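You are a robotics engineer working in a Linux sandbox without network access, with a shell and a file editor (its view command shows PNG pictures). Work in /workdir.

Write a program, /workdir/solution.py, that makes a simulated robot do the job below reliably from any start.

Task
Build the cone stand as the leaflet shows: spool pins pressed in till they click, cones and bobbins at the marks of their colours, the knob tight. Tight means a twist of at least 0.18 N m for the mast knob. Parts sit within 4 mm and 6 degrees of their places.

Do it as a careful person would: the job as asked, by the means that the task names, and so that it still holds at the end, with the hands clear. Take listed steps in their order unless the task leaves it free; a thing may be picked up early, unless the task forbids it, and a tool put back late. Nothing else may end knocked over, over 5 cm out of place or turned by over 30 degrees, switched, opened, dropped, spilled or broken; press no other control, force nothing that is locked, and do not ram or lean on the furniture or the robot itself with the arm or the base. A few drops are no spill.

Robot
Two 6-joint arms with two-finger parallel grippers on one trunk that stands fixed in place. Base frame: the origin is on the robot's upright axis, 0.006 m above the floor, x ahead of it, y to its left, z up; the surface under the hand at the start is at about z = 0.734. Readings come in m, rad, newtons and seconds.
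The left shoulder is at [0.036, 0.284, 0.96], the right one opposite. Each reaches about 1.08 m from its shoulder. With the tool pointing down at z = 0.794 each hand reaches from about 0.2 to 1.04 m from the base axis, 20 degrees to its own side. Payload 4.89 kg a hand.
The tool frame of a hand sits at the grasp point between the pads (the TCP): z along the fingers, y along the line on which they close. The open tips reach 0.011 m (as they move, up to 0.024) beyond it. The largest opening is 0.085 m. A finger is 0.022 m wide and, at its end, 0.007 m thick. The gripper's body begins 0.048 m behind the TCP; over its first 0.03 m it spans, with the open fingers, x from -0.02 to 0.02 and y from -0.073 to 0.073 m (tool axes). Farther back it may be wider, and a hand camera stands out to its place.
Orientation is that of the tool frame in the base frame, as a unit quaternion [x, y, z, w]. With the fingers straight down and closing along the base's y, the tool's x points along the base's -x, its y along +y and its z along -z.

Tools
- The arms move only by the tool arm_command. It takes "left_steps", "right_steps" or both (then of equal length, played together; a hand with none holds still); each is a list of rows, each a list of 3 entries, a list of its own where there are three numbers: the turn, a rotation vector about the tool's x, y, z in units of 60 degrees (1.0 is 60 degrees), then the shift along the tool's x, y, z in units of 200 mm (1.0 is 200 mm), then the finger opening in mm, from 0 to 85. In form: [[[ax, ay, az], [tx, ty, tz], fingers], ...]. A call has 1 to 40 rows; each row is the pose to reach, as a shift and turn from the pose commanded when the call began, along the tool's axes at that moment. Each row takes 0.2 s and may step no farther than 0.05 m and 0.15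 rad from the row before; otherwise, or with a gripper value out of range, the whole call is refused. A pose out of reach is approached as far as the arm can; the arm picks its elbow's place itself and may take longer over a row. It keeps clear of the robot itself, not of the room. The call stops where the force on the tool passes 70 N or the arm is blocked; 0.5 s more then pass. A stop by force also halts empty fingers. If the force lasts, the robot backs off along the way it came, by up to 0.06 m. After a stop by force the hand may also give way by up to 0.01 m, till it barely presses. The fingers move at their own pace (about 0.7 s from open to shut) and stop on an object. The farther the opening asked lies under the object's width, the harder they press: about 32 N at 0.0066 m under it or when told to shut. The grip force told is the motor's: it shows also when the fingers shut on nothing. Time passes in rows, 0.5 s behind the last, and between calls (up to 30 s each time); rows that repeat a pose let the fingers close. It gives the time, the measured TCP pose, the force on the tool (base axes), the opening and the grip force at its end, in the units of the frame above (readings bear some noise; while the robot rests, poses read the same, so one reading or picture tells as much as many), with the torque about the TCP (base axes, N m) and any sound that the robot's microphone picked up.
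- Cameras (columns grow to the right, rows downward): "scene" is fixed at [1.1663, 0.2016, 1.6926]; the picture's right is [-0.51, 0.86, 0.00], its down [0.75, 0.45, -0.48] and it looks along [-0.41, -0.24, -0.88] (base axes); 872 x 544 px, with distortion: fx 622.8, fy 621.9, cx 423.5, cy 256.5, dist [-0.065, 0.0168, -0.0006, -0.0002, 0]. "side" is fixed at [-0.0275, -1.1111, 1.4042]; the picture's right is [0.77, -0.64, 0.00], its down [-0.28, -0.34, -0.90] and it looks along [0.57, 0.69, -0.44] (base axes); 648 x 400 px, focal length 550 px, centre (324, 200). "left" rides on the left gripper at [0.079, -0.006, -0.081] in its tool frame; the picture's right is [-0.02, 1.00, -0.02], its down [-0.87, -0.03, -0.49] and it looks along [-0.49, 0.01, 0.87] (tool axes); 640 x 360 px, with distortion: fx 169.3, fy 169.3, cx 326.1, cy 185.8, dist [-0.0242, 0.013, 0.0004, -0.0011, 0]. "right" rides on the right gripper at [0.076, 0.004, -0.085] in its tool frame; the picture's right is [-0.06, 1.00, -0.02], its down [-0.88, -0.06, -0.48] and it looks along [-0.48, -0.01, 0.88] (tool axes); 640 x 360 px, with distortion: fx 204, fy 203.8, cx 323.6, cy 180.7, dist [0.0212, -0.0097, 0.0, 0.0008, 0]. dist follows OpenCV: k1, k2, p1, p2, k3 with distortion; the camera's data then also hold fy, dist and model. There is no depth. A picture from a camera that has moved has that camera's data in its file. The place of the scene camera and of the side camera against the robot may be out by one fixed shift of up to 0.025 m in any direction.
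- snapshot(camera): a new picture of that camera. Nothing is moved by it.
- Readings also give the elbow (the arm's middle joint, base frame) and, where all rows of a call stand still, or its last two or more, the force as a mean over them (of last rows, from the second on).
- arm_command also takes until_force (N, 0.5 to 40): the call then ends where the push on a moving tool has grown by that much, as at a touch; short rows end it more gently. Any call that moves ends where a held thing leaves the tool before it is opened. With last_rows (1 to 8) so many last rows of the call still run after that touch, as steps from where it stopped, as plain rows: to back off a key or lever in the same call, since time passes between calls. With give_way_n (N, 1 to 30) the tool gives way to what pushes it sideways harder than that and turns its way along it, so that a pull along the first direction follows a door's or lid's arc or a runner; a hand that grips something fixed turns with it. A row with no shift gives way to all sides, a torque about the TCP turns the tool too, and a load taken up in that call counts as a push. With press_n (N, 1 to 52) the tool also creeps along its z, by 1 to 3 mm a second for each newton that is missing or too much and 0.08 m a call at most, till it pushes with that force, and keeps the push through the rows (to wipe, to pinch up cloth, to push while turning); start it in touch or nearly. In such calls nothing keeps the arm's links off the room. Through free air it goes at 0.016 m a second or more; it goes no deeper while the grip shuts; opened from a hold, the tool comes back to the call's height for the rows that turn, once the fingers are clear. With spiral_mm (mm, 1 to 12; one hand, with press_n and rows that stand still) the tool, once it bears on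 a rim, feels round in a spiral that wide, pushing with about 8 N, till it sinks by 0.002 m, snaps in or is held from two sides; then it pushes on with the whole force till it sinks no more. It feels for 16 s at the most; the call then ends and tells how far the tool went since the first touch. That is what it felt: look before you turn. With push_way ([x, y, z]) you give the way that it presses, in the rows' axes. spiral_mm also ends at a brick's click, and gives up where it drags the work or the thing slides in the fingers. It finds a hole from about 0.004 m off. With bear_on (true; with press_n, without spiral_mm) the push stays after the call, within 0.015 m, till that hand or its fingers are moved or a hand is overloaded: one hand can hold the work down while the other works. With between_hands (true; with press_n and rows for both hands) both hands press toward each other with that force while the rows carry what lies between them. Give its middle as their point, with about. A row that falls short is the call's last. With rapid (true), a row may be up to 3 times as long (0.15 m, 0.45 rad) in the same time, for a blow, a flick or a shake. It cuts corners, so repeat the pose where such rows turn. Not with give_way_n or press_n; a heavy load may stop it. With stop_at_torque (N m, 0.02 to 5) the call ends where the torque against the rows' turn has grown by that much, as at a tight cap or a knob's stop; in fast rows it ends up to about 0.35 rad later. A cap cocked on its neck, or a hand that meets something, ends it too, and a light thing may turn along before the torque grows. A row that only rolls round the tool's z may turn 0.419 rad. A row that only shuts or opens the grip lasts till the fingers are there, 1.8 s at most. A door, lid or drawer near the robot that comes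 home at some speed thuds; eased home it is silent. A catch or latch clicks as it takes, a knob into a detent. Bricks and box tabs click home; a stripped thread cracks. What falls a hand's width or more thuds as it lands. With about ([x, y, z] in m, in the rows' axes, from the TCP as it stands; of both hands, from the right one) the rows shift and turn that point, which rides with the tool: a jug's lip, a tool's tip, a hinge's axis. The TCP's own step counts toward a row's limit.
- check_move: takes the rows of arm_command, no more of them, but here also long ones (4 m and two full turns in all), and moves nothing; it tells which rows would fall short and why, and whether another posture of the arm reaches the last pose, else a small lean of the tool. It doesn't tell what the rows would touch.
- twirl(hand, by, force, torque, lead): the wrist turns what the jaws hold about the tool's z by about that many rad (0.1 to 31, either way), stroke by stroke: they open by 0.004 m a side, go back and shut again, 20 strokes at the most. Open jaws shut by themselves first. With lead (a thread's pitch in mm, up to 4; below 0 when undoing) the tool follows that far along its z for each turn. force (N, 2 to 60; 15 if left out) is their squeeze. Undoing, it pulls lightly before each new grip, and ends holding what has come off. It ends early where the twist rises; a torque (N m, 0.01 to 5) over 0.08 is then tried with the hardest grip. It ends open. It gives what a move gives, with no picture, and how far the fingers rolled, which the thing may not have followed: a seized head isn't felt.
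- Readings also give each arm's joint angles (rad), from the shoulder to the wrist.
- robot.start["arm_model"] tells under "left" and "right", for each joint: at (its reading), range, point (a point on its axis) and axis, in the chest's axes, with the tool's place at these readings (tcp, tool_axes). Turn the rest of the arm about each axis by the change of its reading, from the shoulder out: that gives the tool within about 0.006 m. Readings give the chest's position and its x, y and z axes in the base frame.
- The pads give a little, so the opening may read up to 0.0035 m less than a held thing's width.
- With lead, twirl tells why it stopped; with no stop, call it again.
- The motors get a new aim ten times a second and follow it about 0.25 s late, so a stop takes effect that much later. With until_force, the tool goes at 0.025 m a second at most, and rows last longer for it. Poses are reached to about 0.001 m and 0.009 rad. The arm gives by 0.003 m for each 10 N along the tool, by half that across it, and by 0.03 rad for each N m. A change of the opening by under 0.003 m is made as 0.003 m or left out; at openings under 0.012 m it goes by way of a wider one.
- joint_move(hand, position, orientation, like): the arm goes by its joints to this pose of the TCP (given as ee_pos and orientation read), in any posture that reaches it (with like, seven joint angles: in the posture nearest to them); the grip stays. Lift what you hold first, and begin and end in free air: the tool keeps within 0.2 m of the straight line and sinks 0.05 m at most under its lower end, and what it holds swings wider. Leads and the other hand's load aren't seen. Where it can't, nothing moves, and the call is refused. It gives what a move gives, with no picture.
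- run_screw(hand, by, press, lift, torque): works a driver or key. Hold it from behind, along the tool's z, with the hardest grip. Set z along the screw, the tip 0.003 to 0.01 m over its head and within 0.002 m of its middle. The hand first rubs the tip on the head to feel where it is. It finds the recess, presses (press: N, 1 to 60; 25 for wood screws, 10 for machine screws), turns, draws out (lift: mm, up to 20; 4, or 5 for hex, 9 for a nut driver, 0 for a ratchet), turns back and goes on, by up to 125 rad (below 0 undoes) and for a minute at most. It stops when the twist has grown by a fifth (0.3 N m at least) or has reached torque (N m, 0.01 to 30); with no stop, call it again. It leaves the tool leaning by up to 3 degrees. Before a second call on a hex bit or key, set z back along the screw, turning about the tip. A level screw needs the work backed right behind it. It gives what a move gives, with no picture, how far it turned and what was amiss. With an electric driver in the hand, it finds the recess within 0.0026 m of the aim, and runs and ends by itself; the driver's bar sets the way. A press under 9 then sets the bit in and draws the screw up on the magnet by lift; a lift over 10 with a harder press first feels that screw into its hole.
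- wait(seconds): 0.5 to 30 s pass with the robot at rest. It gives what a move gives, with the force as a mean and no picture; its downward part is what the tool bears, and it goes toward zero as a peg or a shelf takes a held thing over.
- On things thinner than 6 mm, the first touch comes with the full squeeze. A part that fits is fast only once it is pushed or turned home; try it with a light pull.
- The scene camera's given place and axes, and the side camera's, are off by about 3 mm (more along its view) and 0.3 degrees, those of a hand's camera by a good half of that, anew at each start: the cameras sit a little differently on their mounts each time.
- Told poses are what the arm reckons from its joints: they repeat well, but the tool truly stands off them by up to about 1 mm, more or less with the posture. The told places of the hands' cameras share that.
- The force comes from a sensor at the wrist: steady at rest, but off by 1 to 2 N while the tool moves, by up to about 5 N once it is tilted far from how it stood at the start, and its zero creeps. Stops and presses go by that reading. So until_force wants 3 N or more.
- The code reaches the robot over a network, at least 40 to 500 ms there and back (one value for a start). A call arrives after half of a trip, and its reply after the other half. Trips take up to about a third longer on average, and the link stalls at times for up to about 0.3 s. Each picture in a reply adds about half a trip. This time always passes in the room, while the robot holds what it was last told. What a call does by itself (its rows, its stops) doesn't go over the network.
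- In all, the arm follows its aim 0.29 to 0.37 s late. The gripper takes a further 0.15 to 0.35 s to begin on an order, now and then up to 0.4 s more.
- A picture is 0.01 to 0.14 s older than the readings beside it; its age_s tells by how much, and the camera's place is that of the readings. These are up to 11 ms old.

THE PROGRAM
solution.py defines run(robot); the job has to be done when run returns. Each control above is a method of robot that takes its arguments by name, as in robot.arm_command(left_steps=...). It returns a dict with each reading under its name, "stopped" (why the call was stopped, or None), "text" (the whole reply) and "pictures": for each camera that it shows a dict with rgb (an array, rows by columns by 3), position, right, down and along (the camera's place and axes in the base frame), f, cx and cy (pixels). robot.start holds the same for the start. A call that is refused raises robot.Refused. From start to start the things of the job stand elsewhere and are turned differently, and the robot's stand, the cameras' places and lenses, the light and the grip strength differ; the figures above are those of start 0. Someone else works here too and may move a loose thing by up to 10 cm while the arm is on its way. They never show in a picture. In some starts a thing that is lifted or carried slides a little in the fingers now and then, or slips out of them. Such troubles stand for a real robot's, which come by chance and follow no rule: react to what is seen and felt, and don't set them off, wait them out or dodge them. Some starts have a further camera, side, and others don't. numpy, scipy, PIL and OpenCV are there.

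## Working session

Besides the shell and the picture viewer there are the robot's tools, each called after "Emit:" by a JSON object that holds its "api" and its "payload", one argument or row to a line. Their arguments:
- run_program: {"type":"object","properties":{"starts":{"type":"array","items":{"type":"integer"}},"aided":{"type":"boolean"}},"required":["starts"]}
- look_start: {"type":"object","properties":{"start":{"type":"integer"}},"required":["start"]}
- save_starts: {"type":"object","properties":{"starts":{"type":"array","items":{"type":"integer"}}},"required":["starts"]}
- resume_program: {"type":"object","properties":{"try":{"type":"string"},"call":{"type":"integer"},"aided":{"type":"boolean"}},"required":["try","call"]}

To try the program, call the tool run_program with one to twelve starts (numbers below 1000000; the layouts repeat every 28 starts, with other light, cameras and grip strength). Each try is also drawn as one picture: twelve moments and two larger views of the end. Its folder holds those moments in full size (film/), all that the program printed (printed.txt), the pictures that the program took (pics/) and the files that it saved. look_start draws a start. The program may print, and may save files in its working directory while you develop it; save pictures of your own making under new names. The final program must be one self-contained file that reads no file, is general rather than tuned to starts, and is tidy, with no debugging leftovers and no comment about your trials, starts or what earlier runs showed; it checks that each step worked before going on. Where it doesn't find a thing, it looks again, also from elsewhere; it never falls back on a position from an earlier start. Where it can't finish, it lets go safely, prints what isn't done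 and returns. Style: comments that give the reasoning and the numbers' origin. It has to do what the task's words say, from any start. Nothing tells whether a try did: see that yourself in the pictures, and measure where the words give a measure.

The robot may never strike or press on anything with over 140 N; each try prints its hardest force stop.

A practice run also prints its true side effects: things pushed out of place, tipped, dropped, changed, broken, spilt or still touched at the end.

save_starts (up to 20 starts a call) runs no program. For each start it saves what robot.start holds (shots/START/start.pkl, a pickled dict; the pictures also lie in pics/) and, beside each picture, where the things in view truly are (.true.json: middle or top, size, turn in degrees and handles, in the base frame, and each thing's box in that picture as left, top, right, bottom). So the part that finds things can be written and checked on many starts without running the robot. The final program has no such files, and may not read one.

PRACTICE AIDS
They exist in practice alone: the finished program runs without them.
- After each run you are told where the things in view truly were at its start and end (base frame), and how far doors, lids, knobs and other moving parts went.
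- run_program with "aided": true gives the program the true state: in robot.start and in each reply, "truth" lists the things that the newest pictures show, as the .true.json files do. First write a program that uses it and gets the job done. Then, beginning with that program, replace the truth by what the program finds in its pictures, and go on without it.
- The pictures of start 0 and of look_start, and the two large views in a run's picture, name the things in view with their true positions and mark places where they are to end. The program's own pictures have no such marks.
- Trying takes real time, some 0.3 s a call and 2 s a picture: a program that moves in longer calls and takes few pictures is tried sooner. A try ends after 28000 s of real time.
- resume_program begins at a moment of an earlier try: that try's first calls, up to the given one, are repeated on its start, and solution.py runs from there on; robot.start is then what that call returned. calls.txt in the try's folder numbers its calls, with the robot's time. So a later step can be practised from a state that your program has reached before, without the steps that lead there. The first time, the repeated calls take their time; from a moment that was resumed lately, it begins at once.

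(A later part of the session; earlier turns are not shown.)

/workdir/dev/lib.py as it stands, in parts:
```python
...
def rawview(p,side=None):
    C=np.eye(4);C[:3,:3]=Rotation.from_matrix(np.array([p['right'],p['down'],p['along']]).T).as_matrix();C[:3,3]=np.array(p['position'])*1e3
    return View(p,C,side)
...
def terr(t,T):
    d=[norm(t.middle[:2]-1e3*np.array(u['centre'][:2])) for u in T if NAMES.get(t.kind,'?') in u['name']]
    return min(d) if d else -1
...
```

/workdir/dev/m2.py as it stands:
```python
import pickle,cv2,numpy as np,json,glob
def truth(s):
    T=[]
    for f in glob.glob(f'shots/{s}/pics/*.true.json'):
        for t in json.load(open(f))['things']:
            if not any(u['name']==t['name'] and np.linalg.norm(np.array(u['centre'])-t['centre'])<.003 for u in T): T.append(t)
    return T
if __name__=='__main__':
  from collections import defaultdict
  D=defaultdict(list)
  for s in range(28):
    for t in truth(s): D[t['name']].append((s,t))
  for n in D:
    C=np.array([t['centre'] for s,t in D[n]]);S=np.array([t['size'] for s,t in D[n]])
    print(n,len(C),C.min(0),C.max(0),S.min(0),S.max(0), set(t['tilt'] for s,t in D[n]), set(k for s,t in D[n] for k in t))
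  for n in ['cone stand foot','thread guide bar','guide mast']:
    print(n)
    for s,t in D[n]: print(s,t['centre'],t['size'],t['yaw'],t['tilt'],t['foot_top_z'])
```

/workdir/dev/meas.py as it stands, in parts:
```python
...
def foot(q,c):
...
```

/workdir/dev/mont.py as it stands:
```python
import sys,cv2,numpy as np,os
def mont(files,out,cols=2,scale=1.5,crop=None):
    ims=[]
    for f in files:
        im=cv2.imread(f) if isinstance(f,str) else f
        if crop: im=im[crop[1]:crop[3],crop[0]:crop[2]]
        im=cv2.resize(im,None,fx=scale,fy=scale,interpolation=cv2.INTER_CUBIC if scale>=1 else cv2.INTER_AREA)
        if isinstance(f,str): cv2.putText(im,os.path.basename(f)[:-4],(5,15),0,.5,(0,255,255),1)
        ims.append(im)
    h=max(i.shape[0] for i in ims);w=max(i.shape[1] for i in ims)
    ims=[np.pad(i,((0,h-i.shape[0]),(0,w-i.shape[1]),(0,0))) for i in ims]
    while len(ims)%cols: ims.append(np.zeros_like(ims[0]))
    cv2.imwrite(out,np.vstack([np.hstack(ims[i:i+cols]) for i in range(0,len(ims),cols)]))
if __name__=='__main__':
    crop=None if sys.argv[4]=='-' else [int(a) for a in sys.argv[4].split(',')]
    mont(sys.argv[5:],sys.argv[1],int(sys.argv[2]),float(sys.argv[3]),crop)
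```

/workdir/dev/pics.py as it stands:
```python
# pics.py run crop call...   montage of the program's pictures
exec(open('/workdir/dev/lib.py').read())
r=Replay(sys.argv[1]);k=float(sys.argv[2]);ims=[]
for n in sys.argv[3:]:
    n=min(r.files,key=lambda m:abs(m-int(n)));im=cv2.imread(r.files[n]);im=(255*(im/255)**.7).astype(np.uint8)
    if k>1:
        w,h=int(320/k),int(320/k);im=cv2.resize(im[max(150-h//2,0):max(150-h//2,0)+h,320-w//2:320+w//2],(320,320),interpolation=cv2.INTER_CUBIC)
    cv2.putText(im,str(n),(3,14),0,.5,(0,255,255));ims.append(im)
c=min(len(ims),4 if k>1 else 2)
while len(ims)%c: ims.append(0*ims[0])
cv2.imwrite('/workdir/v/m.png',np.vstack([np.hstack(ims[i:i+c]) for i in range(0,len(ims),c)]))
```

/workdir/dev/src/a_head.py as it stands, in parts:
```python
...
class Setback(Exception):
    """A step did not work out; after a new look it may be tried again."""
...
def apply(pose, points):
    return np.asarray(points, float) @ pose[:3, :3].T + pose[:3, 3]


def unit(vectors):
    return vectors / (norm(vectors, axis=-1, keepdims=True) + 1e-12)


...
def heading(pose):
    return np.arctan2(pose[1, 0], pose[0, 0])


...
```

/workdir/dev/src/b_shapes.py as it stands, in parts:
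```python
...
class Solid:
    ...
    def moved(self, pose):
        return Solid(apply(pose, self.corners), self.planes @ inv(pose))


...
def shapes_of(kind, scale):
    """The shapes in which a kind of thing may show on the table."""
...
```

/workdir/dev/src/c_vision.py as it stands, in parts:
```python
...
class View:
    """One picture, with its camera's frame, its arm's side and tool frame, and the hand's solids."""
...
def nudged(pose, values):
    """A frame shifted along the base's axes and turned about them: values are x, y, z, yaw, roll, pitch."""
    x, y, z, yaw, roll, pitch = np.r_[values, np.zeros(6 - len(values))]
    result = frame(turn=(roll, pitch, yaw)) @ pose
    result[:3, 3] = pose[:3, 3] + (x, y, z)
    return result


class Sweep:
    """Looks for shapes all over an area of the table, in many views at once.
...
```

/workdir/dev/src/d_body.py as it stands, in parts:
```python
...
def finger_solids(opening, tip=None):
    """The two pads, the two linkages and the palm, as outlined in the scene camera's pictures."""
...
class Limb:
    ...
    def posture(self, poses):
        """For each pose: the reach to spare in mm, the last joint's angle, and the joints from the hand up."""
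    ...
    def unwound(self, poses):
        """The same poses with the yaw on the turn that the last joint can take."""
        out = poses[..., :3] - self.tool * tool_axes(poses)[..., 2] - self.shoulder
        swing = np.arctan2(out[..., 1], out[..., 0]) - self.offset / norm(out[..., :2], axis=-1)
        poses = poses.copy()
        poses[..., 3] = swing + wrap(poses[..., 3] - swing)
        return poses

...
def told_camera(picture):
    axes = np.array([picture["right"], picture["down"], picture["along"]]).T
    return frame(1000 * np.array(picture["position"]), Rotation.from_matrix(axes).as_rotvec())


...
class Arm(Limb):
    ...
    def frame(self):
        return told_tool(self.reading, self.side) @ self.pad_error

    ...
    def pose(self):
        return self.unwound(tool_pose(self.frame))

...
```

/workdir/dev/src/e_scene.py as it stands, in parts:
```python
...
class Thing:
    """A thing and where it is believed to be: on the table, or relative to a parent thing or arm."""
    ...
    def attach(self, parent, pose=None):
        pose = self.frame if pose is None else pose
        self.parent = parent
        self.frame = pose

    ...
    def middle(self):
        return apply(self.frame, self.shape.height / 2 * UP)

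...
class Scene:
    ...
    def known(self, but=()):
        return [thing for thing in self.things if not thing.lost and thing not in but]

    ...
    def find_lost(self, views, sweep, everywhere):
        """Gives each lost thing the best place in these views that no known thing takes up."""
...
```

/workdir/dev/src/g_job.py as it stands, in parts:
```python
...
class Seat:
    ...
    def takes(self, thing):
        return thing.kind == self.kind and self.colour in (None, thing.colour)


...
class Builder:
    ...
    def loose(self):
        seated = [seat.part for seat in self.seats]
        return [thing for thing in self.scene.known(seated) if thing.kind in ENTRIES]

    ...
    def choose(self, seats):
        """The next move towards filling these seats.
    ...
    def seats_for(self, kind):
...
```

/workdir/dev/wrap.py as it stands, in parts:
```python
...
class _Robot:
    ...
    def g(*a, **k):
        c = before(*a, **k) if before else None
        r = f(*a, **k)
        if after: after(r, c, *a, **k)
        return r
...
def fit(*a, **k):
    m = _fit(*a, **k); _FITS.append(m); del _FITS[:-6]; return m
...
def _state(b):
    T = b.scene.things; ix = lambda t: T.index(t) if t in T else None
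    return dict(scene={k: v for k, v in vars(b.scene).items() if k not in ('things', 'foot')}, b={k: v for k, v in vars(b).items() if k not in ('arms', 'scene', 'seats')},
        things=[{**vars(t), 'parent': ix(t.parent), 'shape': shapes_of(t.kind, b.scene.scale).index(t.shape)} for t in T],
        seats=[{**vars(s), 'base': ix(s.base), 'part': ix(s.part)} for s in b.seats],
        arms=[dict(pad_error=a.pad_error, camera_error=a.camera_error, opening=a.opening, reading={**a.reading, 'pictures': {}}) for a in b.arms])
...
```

View /workdir/v/m.png

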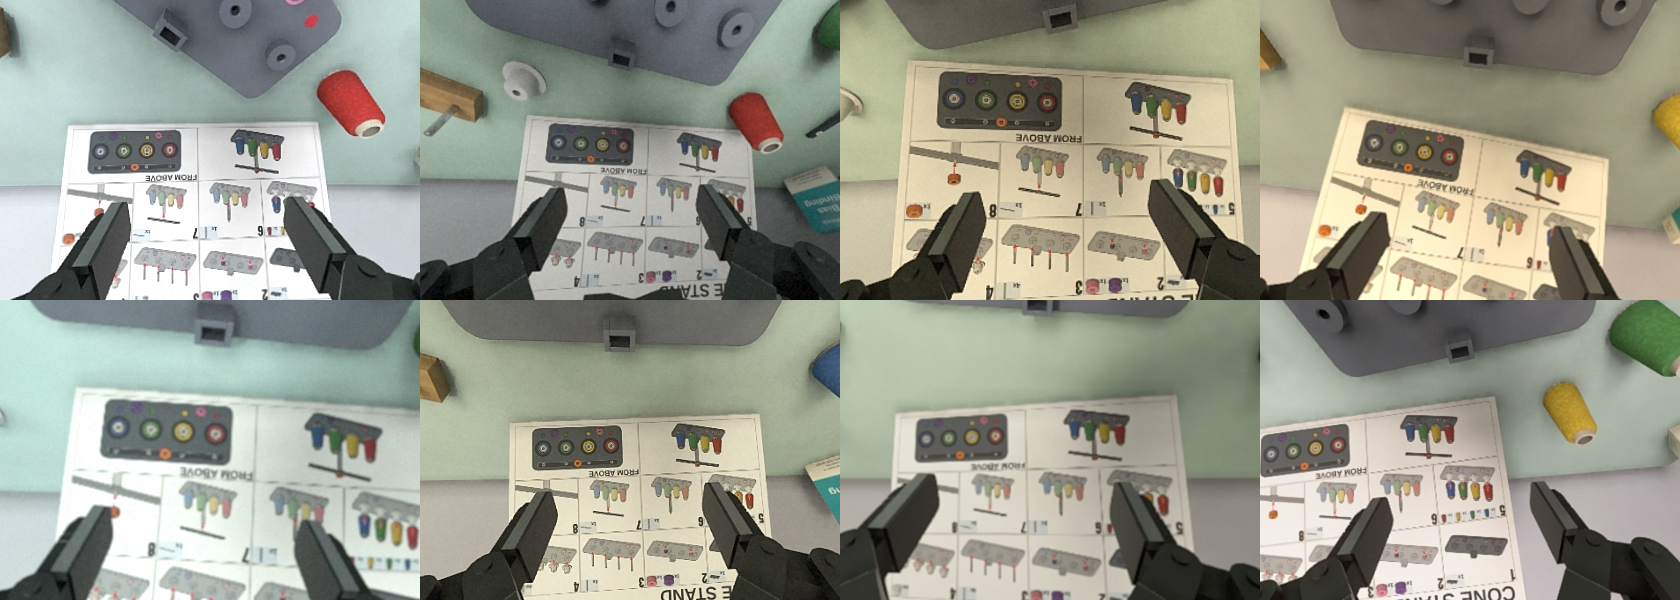

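```bash
cd /workdir; for d in runs/009*; do echo $d $(stat -c %y $d/solution.py | cut -c12-19) $(stat -c %y $(ls $d/pics/*.png | tail -1) | cut -c12-19) $(stat -c %y $d/film.png | cut -c12-19); done; grep 'MOVE' runs/008_start33/log.txt | cut -c1-120 | tail -5; awk -F'[[ ]' '$2>=398 && $2<=440' runs/008_start33/log.txt | cut -c1-200 | sed 's/l changed by as much as was asked; the comman/STOP/'; awk -F'[[ ]' '$2>=520 && $2<=537' runs/008_start28/log.txt | cut -c1-200| sed 's/l changed by as much as was asked; the comman/STOP/'; python dev/pics.py 008_start33 2 84 195 350 398 439 452 459 361
```

```text
runs/009_start1001 20:31:34 00:00:00 00:00:00
runs/009_start20002 20:31:32 00:00:00 00:00:00
runs/009_start300003 20:30:21 00:00:00 00:00:00
runs/009_start4004 20:30:20 00:00:00 00:00:00
runs/009_start55555 20:30:21 00:00:00 00:00:00
runs/009_start666 20:30:21 00:00:00 00:00:00
runs/009_start7007 20:31:36 00:00:00 00:00:00
runs/009_start88 20:31:34 00:00:00 00:00:00
[317 618s] MOVE left blue cone cost 0.5 yaw -0 lean -18 grip [ 4.  0. 84.] -> pin [ 794. -116.  775.] cpu 111
[336 654s] MOVE right mast cost 0.4 yaw 37 lean -18 grip [  4.   0. 147.] -> foot [880. -27. 756.] cpu 113
[361 703s] MOVE left bar cost 3.3 yaw 164 lean -11 grip [ 3.  0. 30.] -> None [697.  -0. 742.] cpu 122
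[382 750s] MOVE right bar cost 0.7 yaw 60 lean -18 grip [ 4.  0. 28.] -> mast [880. -22. 914.] cpu 124
[439 829s] MOVE right knob cost 0.5 yaw 29 lean 12 grip [-3.  0. 28.] -> mast [880. -22. 926.] cpu 126
[398 783s]   refresh foo 85/25/0.2 lea 89/82/0.4 kno 100/100/0.2 foot ERR [ 0.1  1.  -0.5] tilt 0
[398 783s]   grip [ 0.15 -0.25  0.05 -0.  ] s0.71 sh0.48 [ 0.12 -0.21  0.95 -0.04] s0.73 sh0.49 ERR [-0.1  1.   0.8] tilt 1
[402 788s]   settle n 4 [0.82 0.36 0.22]
[403 791s]   cmd {'until_force': 5} STOP  z 0.9548 F [-0.4, -0.4, 1.1] Tz -0.04 w 0.0192
[406 794s]   cmd {'until_force': 5} STOP  z 0.9549 F [-0.1, -0.5, 0.9] Tz -0.04 w 0.0192
[409 797s]   cmd {'until_force': 5} STOP  z 0.9547 F [-0.1, -0.8, 1.1] Tz -0.04 w 0.0192
[412 800s]   cmd {'until_force': 5} STOP  z 0.9549 F [0.0, -0.6, 1.2] Tz -0.03 w 0.0192
[415 803s]   cmd {'until_force': 5} STOP  z 0.9548 F [-0.2, -0.3, 0.7] Tz -0.05 w 0.0192
[418 806s]   cmd {'until_force': 5} STOP  z 0.9547 F [0.2, -0.3, 0.8] Tz -0.03 w 0.0192
[421 810s]   cmd {'until_force': 5} STOP  z 0.955 F [0.0, -1.0, 1.4] Tz -0.02 w 0.0192
[424 813s]   cmd {'until_force': 5} STOP  z 0.9547 F [0.7, -0.6, 0.7] Tz 0.03 w 0.0192
[427 816s]   cmd {'until_force': 5} STOP  z 0.9548 F [0.0, -0.8, 1.2] Tz -0.01 w 0.0192
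[430 819s]   cmd {'until_force': 5} STOP  z 0.955 F [0.4, -0.5, 1.1] Tz -0.01 w 0.0192
[433 822s]   cmd {'until_force': 5} STOP  z 0.9546 F [0.7, -0.8, 0.6] Tz -0.01 w 0.0192
[436 826s]   cmd {'until_force': 5} STOP  z 0.9447 F [0.1, -0.6, 1.2] Tz 0.0 w 0.0192
[436 826s]   THREAD bar calls 34 gap 1.0
[439 829s]   refresh foo 88/26/0.4 lea 96/64/0.1 kno 99/100/0.3 foot ERR [ 0.2  0.6 -0.4] tilt 0
[439 829s]   confirm bar m0.70 sh0.74 [ 1.13 -1.4   4.11] t0.4 ERR [-1.2  3.8 -0.7] tilt 0
[439 829s] MOVE right knob cost 0.5 yaw 29 lean 12 grip [-3.  0. 28.] -> mast [880. -22. 926.] cpu 126
[520 1080s]   refresh foo 63/25/0.9 lea 101/65/3.0 kno 93/100/0.4 foot ERR [-0.2  0.  -1. ] tilt 0
[520 1080s]   grip [ 0.05  0.05 -0.06  0.  ] s0.65 sh0.61 [ 0.    0.07 -0.1   0.01] s0.65 sh0.61 ERR [0.3 0.3 0.1] tilt 0
[524 1086s]   settle n 4 [-0.09 -0.87  0.64]
[525 1089s]   cmd {'until_force': 5} STOP  z 0.9617 F [-0.2, 0.3, 2.0] Tz 0.01 w 0.0191
[528 1093s]   cmd {'until_force': 5} STOP  z 0.9617 F [-0.4, 0.4, 1.3] Tz -0.04 w 0.0191
[531 1098s]   cmd {'until_force': 5} STOP  z 0.948 F [-0.6, 0.3, 1.2] Tz -0.02 w 0.0191
[534 1103s]   cmd {'until_force': 5} STOP  z 0.9378 F [-0.4, 0.2, 1.8] Tz 0.0 w 0.0191
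[534 1103s]   THREAD bar calls 10 gap 1.1
[537 1107s]   refresh foo 57/25/0.1 foo 63/27/3.2 lea 101/64/0.6 kno 93/100/0.1 foot ERR [ 3.  -0.1 -1.1] tilt 0
[537 1107s]   confirm bar m0.85 sh0.79 [-1.81  0.84  1.02] t0.6 ERR [ 2.3 -0.4 -1.3] tilt 0
[537 1107s] MOVE right knob cost 0.0 yaw 14 lean 0 grip [ 0.  0. 26.] -> mast [ 857. -168.  920.] cpu 128
```

View /workdir/v/m.png

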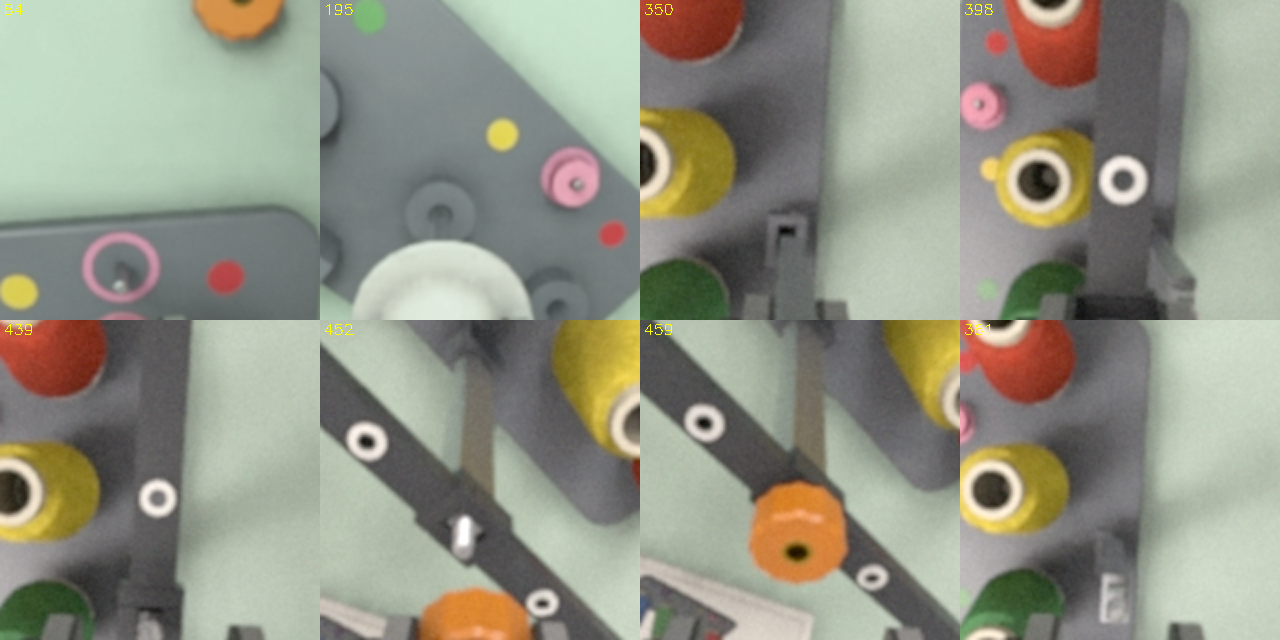

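```bash
cd /workdir
cat > dev/mkscenes.py <<'EOF'
exec(open('/workdir/dev/lib.py').read())
from m2 import truth
os.makedirs('dev/scenes',exist_ok=True)
class R: pass
for s in map(int,sys.argv[1:]):
    r=R();r.start=pickle.load(open(f'shots/{s}/start.pkl','rb'));B=Builder(r);S=B.scene;T=truth(s);g=lambda n:[t for t in T if n in t['name']]
    f=g('foot')[0];S.scale=f['size'][0]/310;S.table=f['foot_top_z'][0]*1e3
    S.things=[Thing(k,c,shapes_of(k,S.scale)[0]) for k,c in INVENTORY];S.foot=S.things[0]
    for kind,name in dict(foot='foot',bar='bar',holder='holder',cone='thread cone',mast='mast',bobbin='bobbin').items():
        for t,u in zip(S.all(kind),g(name)):
            t.frame=frame(1e3*np.array(u['centre'])-t.shape.height/2*UP,u['yaw']*DEG*UP);t.lost=False
    S.foot.local[2,3]=S.table
    v=rawview(r.start['pictures']['scene']);sh=np.zeros(3)
    for sp in (8,3):
        m=fit(S.foot.shape,lambda x,_:nudged(S.foot.frame,x),(sp,sp,sp),[v],play=.05,rounds=3);v.camera[:3,3]-=m.values;sh+=m.values
    V=[v,v]+[View(r.start['pictures'][a.side],told_camera(r.start['pictures'][a.side]),a.side,[x.moved(a.frame) for x in finger_solids(85)]) for a in B.arms]
    S.find_lost(V,Sweep(V),True)
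    print(s,sh,round(m.score,2),'lost',[str(t) for t in S.things if t.lost],[t.frame[:2,3].round() for t in S.known() if t.kind in('leaflet','knob')],[round(terr(t,T)) for t in S.known() if t.kind=='pin'],flush=True)
    pickle.dump(_state(B),open(f'dev/scenes/{s}.pkl','wb'))
EOF
export OMP_NUM_THREADS=1 OPENBLAS_NUM_THREADS=1; (python dev/mkscenes.py $(seq 0 13) > /tmp/a.txt 2>&1 & python dev/mkscenes.py $(seq 14 27) > /tmp/b.txt 2>&1; wait); cat /tmp/a.txt /tmp/b.txt | cut -c1-170
```

```text
0 [-7.54 13.21 -1.98] 0.08 lost ['pin', 'pin', 'cradle', 'knob'] [array([ 997., -158.])] [109, 129]
1 [-17.27   5.93 -12.37] 0.03 lost ['rack', 'cradle', 'knob'] [array([1371., -586.])] [225, 181, 191, 153]
2 [  4.8  -15.21  -6.08] 0.13 lost ['rack', 'pin', 'pin', 'pin', 'pin', 'cradle', 'knob'] [array([1080.,  143.])] []
3 [-3.21  1.51 -1.23] -0.01 lost ['cradle', 'knob'] [array([1244.,  354.])] [601, 599, 655, 523]
4 [ 8.93 -4.79  1.4 ] 0.12 lost ['cradle', 'knob'] [array([ 973., -216.])] [842, 918, 962, 1023]
5 [-2.45 -9.39 -5.58] 0.02 lost ['rack', 'pin', 'pin', 'pin', 'cradle', 'knob'] [array([1124.,  -81.])] [901]
6 [ -2.09 -12.91  -7.86] 0.09 lost ['rack', 'pin', 'pin', 'pin', 'pin', 'cradle', 'knob'] [array([571., 139.])] []
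7 [  5.76 -15.26 -10.44] 0.12 lost ['rack', 'cradle', 'knob'] [array([1029.,   30.])] [930, 949, 967, 1012]
8 [10.77  1.92  4.33] 0.17 lost ['rack', 'cradle', 'knob'] [array([1335.,   30.])] [130, 159, 165, 157]
9 [-3.77  9.16 -6.05] 0.02 lost ['cradle', 'knob'] [array([1036., -163.])] [300, 475, 431, 324]
10 [-5.34  2.42 -0.89] 0.15 lost ['rack', 'pin', 'pin', 'cradle', 'knob'] [array([1030.,   -8.])] [474, 504]
11 [ -0.73  16.51 -11.35] 0.02 lost ['rack', 'cradle', 'knob'] [array([1005., -219.])] [93, 132, 85, 174]
12 [12.64  9.77 -4.  ] 0.1 lost ['rack', 'cradle', 'knob'] [array([1018., -201.])] [179, 235, 251, 415]
13 [-0.64  7.96 -5.8 ] -0.01 lost ['rack', 'cradle', 'knob'] [array([1007.,  -23.])] [335, 111, 386, 357]
14 [ -1.86 -11.97  -4.84] 0.11 lost ['rack', 'cradle', 'knob'] [array([1055., -179.])] [546, 738, 774, 88]
15 [  1.24  35.05 -22.74] -0.01 lost ['rack', 'cradle', 'knob'] [array([544., 217.])] [467, 169, 143, 140]
16 [20.28  1.69 -4.  ] 0.07 lost ['rack', 'pin', 'pin', 'cradle', 'knob'] [array([991., -63.])] [1006, 1011]
17 [ 9.28 -9.85 -6.9 ] -0.03 lost ['rack', 'pin', 'pin', 'pin', 'cradle', 'knob'] [array([1001.,  -12.])] [837]
18 [-4.29 -0.67 -2.07] 0.07 lost ['rack', 'cradle', 'knob'] [array([1049., -103.])] [1205, 1204, 979, 1190]
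19 [-0.41 -6.44 -5.57] 0.1 lost ['pin', 'pin', 'pin', 'cradle', 'knob'] [array([1047., -154.])] [575]
20 [ 5.01  1.64 -0.8 ] -0.02 lost ['rack', 'cradle', 'knob'] [array([972., -82.])] [431, 443, 406, 391]
21 [20.69 -9.27 -7.26] 0.06 lost ['pin', 'pin', 'pin', 'pin', 'cradle', 'knob'] [array([1047., -189.])] []
22 [ -6.94 -15.55 -12.59] 0.1 lost ['rack', 'pin', 'pin', 'pin', 'cradle', 'knob'] [array([1054.,  -79.])] [926]
23 [-7.38 11.51 -8.33] 0.01 lost ['rack', 'cradle', 'knob'] [array([1069., -159.])] [540, 343, 311, 302]
24 [ 0.59 -1.66 -0.56] 0.05 lost ['cradle', 'knob'] [array([1288., -505.])] [395, 853, 964, 861]
25 [-14.58 -11.8   -5.54] -0.08 lost ['pin', 'pin', 'pin', 'pin', 'cradle', 'knob'] [array([1274., -220.])] []
26 [ 8.3  -9.35 -4.54] 0.13 lost ['cradle', 'knob'] [array([1338., -310.])] [831, 869, 971, 932]
27 [11.68 -7.52  0.67] -0.0 lost ['cradle', 'knob'] [array([988., -92.])] [860, 869, 877, 831]
```

```bash
cd /workdir && cat > dev/mkscenes.py <<'EOF'
# synthetic scenes for planner tests (exec after lib.py)
from m2 import truth
LEAF={0:(997,-158),4:(973,-216),5:(1106,-100),7:(1029,30),9:(1036,-163),10:(1030,-8),11:(987,-172),12:(1018,-201),13:(1007,-23),14:(1055,-179),16:(991,-63),17:(1001,-12),18:(1049,-103),19:(1047,-154),20:(972,-82),21:(1047,-189),22:(1054,-79),23:(1069,-159),27:(988,-92)}
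class R: pass
def synth(s):
    r=R();r.start=pickle.load(open(f'shots/{s}/start.pkl','rb'));B=Builder(r);S=B.scene;T=truth(s);g=lambda n:[t for t in T if n in t['name']]
    f=g('foot')[0];k=S.scale=f['size'][0]/310;S.table=f['foot_top_z'][0]*1e3
    S.things=[Thing(kd,c,shapes_of(kd,S.scale)[0]) for kd,c in INVENTORY];S.foot=S.things[0]
    for kind,name in dict(foot='foot',bar='bar',holder='holder',cone='thread cone',mast='mast',bobbin='bobbin').items():
        for t,u in zip(S.all(kind),g(name)): t.frame=frame(1e3*np.array(u['centre'])-t.shape.height/2*UP,u['yaw']*DEG*UP)
    S.foot.local[2,3]=S.table;one=lambda n:S.all(n)[0];m=one('mast').middle
    P=sorted([1e3*np.array(u['centre']) for u in g('pin')],key=lambda p:norm(p-m));d=unit((P[-1]-P[0])*(1,1,0)) if len(P)>1 else unit((P[0]-m)*(1,1,0))
    one('rack').frame=frame(np.r_[(P[-1]-85*k*d)[:2],S.table],np.arctan2(d[1],d[0])*UP)
    for t,sl in zip(S.all('pin'),RACK_PINS): t.parent,t.local=one('rack'),frame(k*np.array(sl))
    b=one('bar');one('cradle').frame=frame(np.r_[b.middle[:2] if b.frame[2,3]>S.table+3 else (800,700),S.table],heading(b.frame)*UP)
    one('leaflet').frame=frame((*LEAF.get(s,S.foot.middle[:2]+(180,0)),S.table));one('carton').frame=frame((1250,600,S.table))
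    o=np.vstack([apply(t.frame,t.shape.surface)[:,:2] for t in S.things if t.local is not None and t.kind not in('leaflet','carton')])
    at=max([(660,S.foot.middle[1]+y) for y in range(-150,151,30)],key=lambda p:norm(o-p,axis=1).min());one('knob').frame=frame((*at,S.table))
    for t in S.things: t.lost=t.local is None
    B.marks={'bobbin':['pink','purple'],'cone':['red','yellow','green','blue']}
    pl=np.array([p.middle[:2] for p in B.loose()]);B.ground=np.array([pl.min(0),pl.max(0)])
    return B
EOF
cat > dev/plantest.py <<'EOF'
exec(open('/workdir/dev/lib.py').read());exec(open('/workdir/dev/mkscenes.py').read())
for s in map(int,sys.argv[1:]):
    B=synth(s);S=B.scene;out=['%d %s'%(s,[str(t) for t in S.things if t.lost] or '')];t0=time.time()
    for kind in ENTRIES:
        seats=B.seats_for(kind);B.seats+=seats;n=0
        while not all(x.part for x in seats):
            n+=1;todo=[x for x in seats if not x.part]
            try:
                if n>12: raise Setback()
                m=B.choose(todo)
            except Setback:
                out.append('**%s FAIL**'%kind)
                for x in todo: p=[t for t in B.loose() if x.takes(t)][0];p.attach(x.base,x.frame());x.part=p
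                break
            if m.cost>2 or not m.seat.base: out.append('%s:%s%s c%.1f l%.0f%s'%(m.arm.side[0],m.part.kind,'' if m.seat.base else '>T',m.cost,m.pose[4]/DEG,' x%.0f'%m.grip.frame[0,3] if kind=='bar' else ''))
            m.part.attach(m.seat.base,m.seat.frame());m.seat.part=m.part
    print(' | '.join(out),flush=True)
EOF
export OMP_NUM_THREADS=1 OPENBLAS_NUM_THREADS=1; time (python dev/plantest.py $(seq 0 13) > /tmp/a.txt 2>&1 & python dev/plantest.py $(seq 14 27) > /tmp/b.txt 2>&1; wait); cat /tmp/a.txt /tmp/b.txt | cut -c1-250
```

```text
Traceback (most recent call last):
  File "/workdir/dev/plantest.py", line 10, in <module>
    m=B.choose(todo)
  File "/workdir/dev/src/g_job.py", line 173, in choose
    deliveries = {seat: self.deliveries(seat) for seat in seats}
                        ~~~~~~~~~~~~~~~^^^^^^
  File "/workdir/dev/src/g_job.py", line 141, in deliveries
    relief, grips = Relief(scene, [ghost, seat.base]), grips_of(seat.kind, scene.scale)
                                                       ~~~~~~~~^^^^^^^^^^^^^^^^^^^^^^^^
  File "/workdir/dev/src/f_plan.py", line 123, in grips_of
    width = 2 * abs(y[(abs(x) < 11) & (z < 0) & (z > -37)]).max()
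                ~~~~~~~~~~~~~~~~~~~~~~~~~~~~~~~~~~~~~~~~~~~~~~~^^
ValueError: zero-size array to reduction operation maximum which has no identity
Traceback (most recent call last):
  File "/workdir/dev/plantest.py", line 10, in <module>
    m=B.choose(todo)
  File "/workdir/dev/src/g_job.py", line 173, in choose
    deliveries = {seat: self.deliveries(seat) for seat in seats}
                        ~~~~~~~~~~~~~~~^^^^^^
  File "/workdir/dev/src/g_job.py", line 141, in deliveries
    relief, grips = Relief(scene, [ghost, seat.base]), grips_of(seat.kind, scene.scale)
                                                       ~~~~~~~~^^^^^^^^^^^^^^^^^^^^^^^^
  File "/workdir/dev/src/f_plan.py", line 123, in grips_of
    width = 2 * abs(y[(abs(x) < 11) & (z < 0) & (z > -37)]).max()
                ~~~~~~~~~~~~~~~~~~~~~~~~~~~~~~~~~~~~~~~~~~~~~~~^^
ValueError: zero-size array to reduction operation maximum which has no identity
real	0m1.175s
user	0m1.644s
sys	0m0.251s
```

```bash
cd /workdir && sed -i "s#f\['size'\]\[0\]/310#f['size'][0]/.310#" dev/mkscenes.py; export OMP_NUM_THREADS=1 OPENBLAS_NUM_THREADS=1; time (python dev/plantest.py $(seq 0 13) > /tmp/a.txt 2>&1 & python dev/plantest.py $(seq 14 27) > /tmp/b.txt 2>&1; wait); cat /tmp/a.txt /tmp/b.txt | cut -c1-250
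```

```text
0 
1 
2 
3  | r:holder c3.3 l42 | l:bar c5.3 l-36 x110
4 
5  | l:bar>T c3.3 l-12 x3
6  | r:holder c3.7 l-42 | l:bar>T c2.1 l0 x0
7 
8 
9  | l:bar>T c3.7 l-18 x4
10  | l:bar>T c3.1 l12 x-3
11  | l:bar>T c3.7 l-18 x4
12 
13  | l:bar>T c2.4 l0 x0
14  | l:bar>T c2.9 l0 x0
15  | l:bar>T c2.8 l0 x0
16  | l:bar>T c2.6 l0 x0
17  | l:bar>T c3.2 l-12 x3
18 
19  | l:cone>T c2.8 l-18 | **bar FAIL**
20  | r:holder c2.2 l24 | l:bar>T c2.3 l0 x0
21  | l:bar>T c3.2 l-12 x3
22  | l:cone c3.4 l42 | l:bar>T c3.1 l0 x0
23  | l:bar c2.5 l-36 x8
24  | l:bar c2.2 l-30 x7
25 
26  | r:holder c2.0 l-30
27 
real	5m38.450s
user	10m53.559s
sys	0m1.643s
```

```bash
cd /workdir && cat > /tmp/r5.py <<'EOF'
exec(open('/workdir/dev/lib.py').read());exec(open('/workdir/dev/mkscenes.py').read())
for s in (19,3,23,24,15):
    B=synth(s);S=B.scene;F=S.foot.frame;print(s,F[:3,3],heading(F)/DEG,S.scale)
    def spare(F,leans,sh=0):
        p=apply(F,S.scale*np.array((sh,53.5,14+165+28+25)))+HOVER*UP
        P=np.array([(*p,heading(F)+a,l*DEG) for a in(0,np.pi) for l in leans]);return [a.posture(a.unwound(P))[0].max().round() for a in B.arms]
    print('  lean18',spare(F,range(-18,19,6)),'lean42',spare(F,range(-42,43,6)))
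    for dy in(-20,0,20): print('  ',dy,[spare(nudged(F,(-40*np.cos(a),40*np.sin(a),0,dy*DEG)),range(-30,31,6)) for a in(-.5,.5)])
EOF
python /tmp/r5.py
```

```text
19 [903. -84. 735.] -88.0 0.9838709677419355
  lean18 [np.float64(-99.0), np.float64(-49.0)] lean42 [np.float64(-50.0), np.float64(-18.0)]
   -20 [[np.float64(-97.0), np.float64(52.0)], [np.float64(-82.0), np.float64(43.0)]]
   0 [[np.float64(-50.0), np.float64(4.0)], [np.float64(-35.0), np.float64(-4.0)]]
   20 [[np.float64(-6.0), np.float64(-35.0)], [np.float64(10.0), np.float64(-52.0)]]
3 [867.  28. 748.] -91.0 1.0161290322580645
  lean18 [np.float64(-38.0), np.float64(-55.0)] lean42 [np.float64(1.0), np.float64(-7.0)]
   -20 [[np.float64(-40.0), np.float64(54.0)], [np.float64(-29.0), np.float64(40.0)]]
   0 [[np.float64(9.0), np.float64(8.0)], [np.float64(20.0), np.float64(-5.0)]]
   20 [[np.float64(55.0), np.float64(-41.0)], [np.float64(67.0), np.float64(-54.0)]]
23 [ 813. -221.  736.] 80.0 1.0645161290322582
  lean18 [np.float64(-21.0), np.float64(171.0)] lean42 [np.float64(32.0), np.float64(215.0)]
   -20 [[np.float64(-15.0), np.float64(260.0)], [np.float64(5.0), np.float64(253.0)]]
   0 [[np.float64(23.0), np.float64(228.0)], [np.float64(44.0), np.float64(224.0)]]
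   20 [[np.float64(42.0), np.float64(180.0)], [np.float64(66.0), np.float64(179.0)]]
24 [847. -74. 740.] -75.0 0.9741935483870967
  lean18 [np.float64(-26.0), np.float64(-20.0)] lean42 [np.float64(41.0), np.float64(-9.0)]
   -20 [[np.float64(-13.0), np.float64(71.0)], [np.float64(3.0), np.float64(62.0)]]
   0 [[np.float64(33.0), np.float64(23.0)], [np.float64(49.0), np.float64(14.0)]]
   20 [[np.float64(71.0), np.float64(35.0)], [np.float64(88.0), np.float64(14.0)]]
15 [ 843. -184.  741.] -88.0 1.0419354838709678
  lean18 [np.float64(-103.0), np.float64(19.0)] lean42 [np.float64(-44.0), np.float64(41.0)]
   -20 [[np.float64(-99.0), np.float64(115.0)], [np.float64(-80.0), np.float64(111.0)]]
   0 [[np.float64(-52.0), np.float64(66.0)], [np.float64(-33.0), np.float64(62.0)]]
   20 [[np.float64(-10.0), np.float64(53.0)], [np.float64(10.0), np.float64(36.0)]]
```

```bash
cd /workdir && python - <<'EOF'
import re,numpy as np,collections
for s in (28,33):
    L=[l for l in open(f'runs/008_start{s}/log.txt') if 'refresh' in l];D=collections.defaultdict(list);F=[]
    for l in L:
        last=None
        for k,m,sh,d in re.findall(r'(\w\w\w) (-?\d+)/(\d+)/([\d.]+)',l):
            if int(sh)>60 or k=='foo': D[k].append(int(m))
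            if k=='foo': last=(m,sh)
        if last: F.append('%s/%s:%s'%(*last,','.join(re.search(r'ERR \[(.*?)\]',l).group(1).split()[:2])))
    print({k:(len(v),sorted(v)[:3]) for k,v in D.items()});print(' '.join(F))
EOF
grep 'things foot' runs/008_start33/log.txt | cut -c1-700;  grep CAL runs/008_start33/log.txt
```

```text
{'kno': (16, [78, 82, 86]), 'bob': (2, [100, 101]), 'foo': (39, [57, 63, 63]), 'con': (27, [76, 81, 84]), 'hol': (18, [85, 86, 86]), 'rac': (5, [87, 95, 96]), 'cra': (2, [50, 75]), 'bar': (4, [69, 69, 79]), 'lea': (9, [85, 87, 90]), 'mas': (1, [68])}
79/60:1.1,0.5 80/52:0.9,0.8 77/58:0.8,0.5 78/48:1.1,0.4 81/81:0.4,0.5 80/86:0.4,0.5 83/85:0.4,0.2 83/86:0.4,0.3 78/80:0.1,0.5 75/82:0.5,0.5 71/70:0.7,0.5 70/75:0.5,0.9 73/75:0.5,0.6 76/73:0.5,0.4 76/48:0.5,-0.1 83/44:0.4,0.1 81/52:0.6,0.6 82/52:0.5,0.5 77/50:0.4,0.6 79/45:0.4,0.4 80/42:0.3,0.6 83/34:0.3,0.6 89/34:1.,1. 83/48:0.3,0.6 83/49:0.4,0.7 71/33:1.3,0.4 80/34:0.7,0.8 83/36:0.9,0.8 84/34:0.7,0.4 84/44:0.4,0.6 80/32:0.5,-0.7 81/45:0.4,-0.4 81/46:0.7,0.4 78/44:0.7,0.2 63/25:-0.2,0. 63/27:3.,-0.1 72/45:0.6,0.5 77/43:0.5,0.2
{'foo': (37, [65, 72, 74]), 'kno': (32, [88, 90, 90]), 'bob': (4, [101, 102, 109]), 'hol': (27, [0, 0, 80]), 'con': (29, [72, 73, 77]), 'rac': (5, [94, 96, 97]), 'mas': (2, [69, 79]), 'bar': (4, [74, 83, 88]), 'cra': (2, [95, 96]), 'lea': (6, [87, 89, 89])}
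89/26:0.1,0.1 85/63:0.2,0.3 86/55:0.3,0.5 86/56:0.2,0.1 87/48:0.5,0.1 87/73:0.,1.1 85/81:0.,0.9 72/24:0.,0.9 65/27:-0.6,1.3 85/65:0.2,0.7 84/64:0.1,0.8 81/52:-0.,0.9 82/49:-0.2,1.1 86/45:0.2,0.8 88/45:0.1,0.7 85/71:-0.2,-0. 89/60:-0.1,-0.1 84/53:-0.1,0.8 90/45:0.1,0.9 87/40:0.3,0.8 91/43:0.1,1. 84/22:0.1,1. 94/40:-0.8,0.5 96/44:-0.5,0.4 86/30:-0.2,-0.3 94/33:0.1,0.1 95/33:-0.2,0. 82/38:0.2,-0.3 86/47:0.2,-0.2 77/23:0.2,-0.2 89/29:0.2,-0.5 81/32:0.1,0.6 74/38:0.,0.8 85/25:0.1,1. 88/26:0.2,0.6 83/29:0.1,0.9 78/27:-0.,0.9
[51 113s] things foot [ 0.1  0.3 -0.5] tilt 0; leaflet [1110.  -98.  742.]; rack [ 856. -327.  742.]; mast [-0.5  0.7 -0.8] tilt 0; pin [-30.6 -24.1   0.4] tilt 0; pin [-0.3 -0.4  0.4] tilt 0; pin [-0.1  0.4  0.4] tilt 0; pin [0.2 0.1 0.4] tilt 0; red cone [-0.3  0.2 -0.6] tilt 0; yellow cone [-0.7  0.7 -0.5] tilt 0; green cone [-0.5  0.5 -0.6] tilt 0; blue cone [-0.4 -0.  -0.6] tilt 0; bar [-0.8  0.8 -0.1] tilt 2; cradle [764. 395. 743.]; holder [-0.5  0.4  0.3] tilt 0; holder [-0.2  0.5  0.3] tilt 0; holder [-0.7  0.1  0.3] tilt 0; holder [-0.1 -0.2  0.3] tilt 0; knob [736. 144. 742.]; pink bobbin [-0.7  0.7  0.2] tilt 0; purple bobbin [-0.7  0.   0.2] tilt 0; carton [1132.  500.  742.]; c
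[51 113s] CAL table 742.4 scale 0.9616 (array([1.77, 0.16, 0.02]), array([-0.1 , -0.26, -2.55]), array([ 0.89,  0.18, -0.13])) (array([-1.24,  2.45,  2.5 ]), array([-2.4 , -0.14,  2.45]), array([0.33, 0.19, 0.48]))
```

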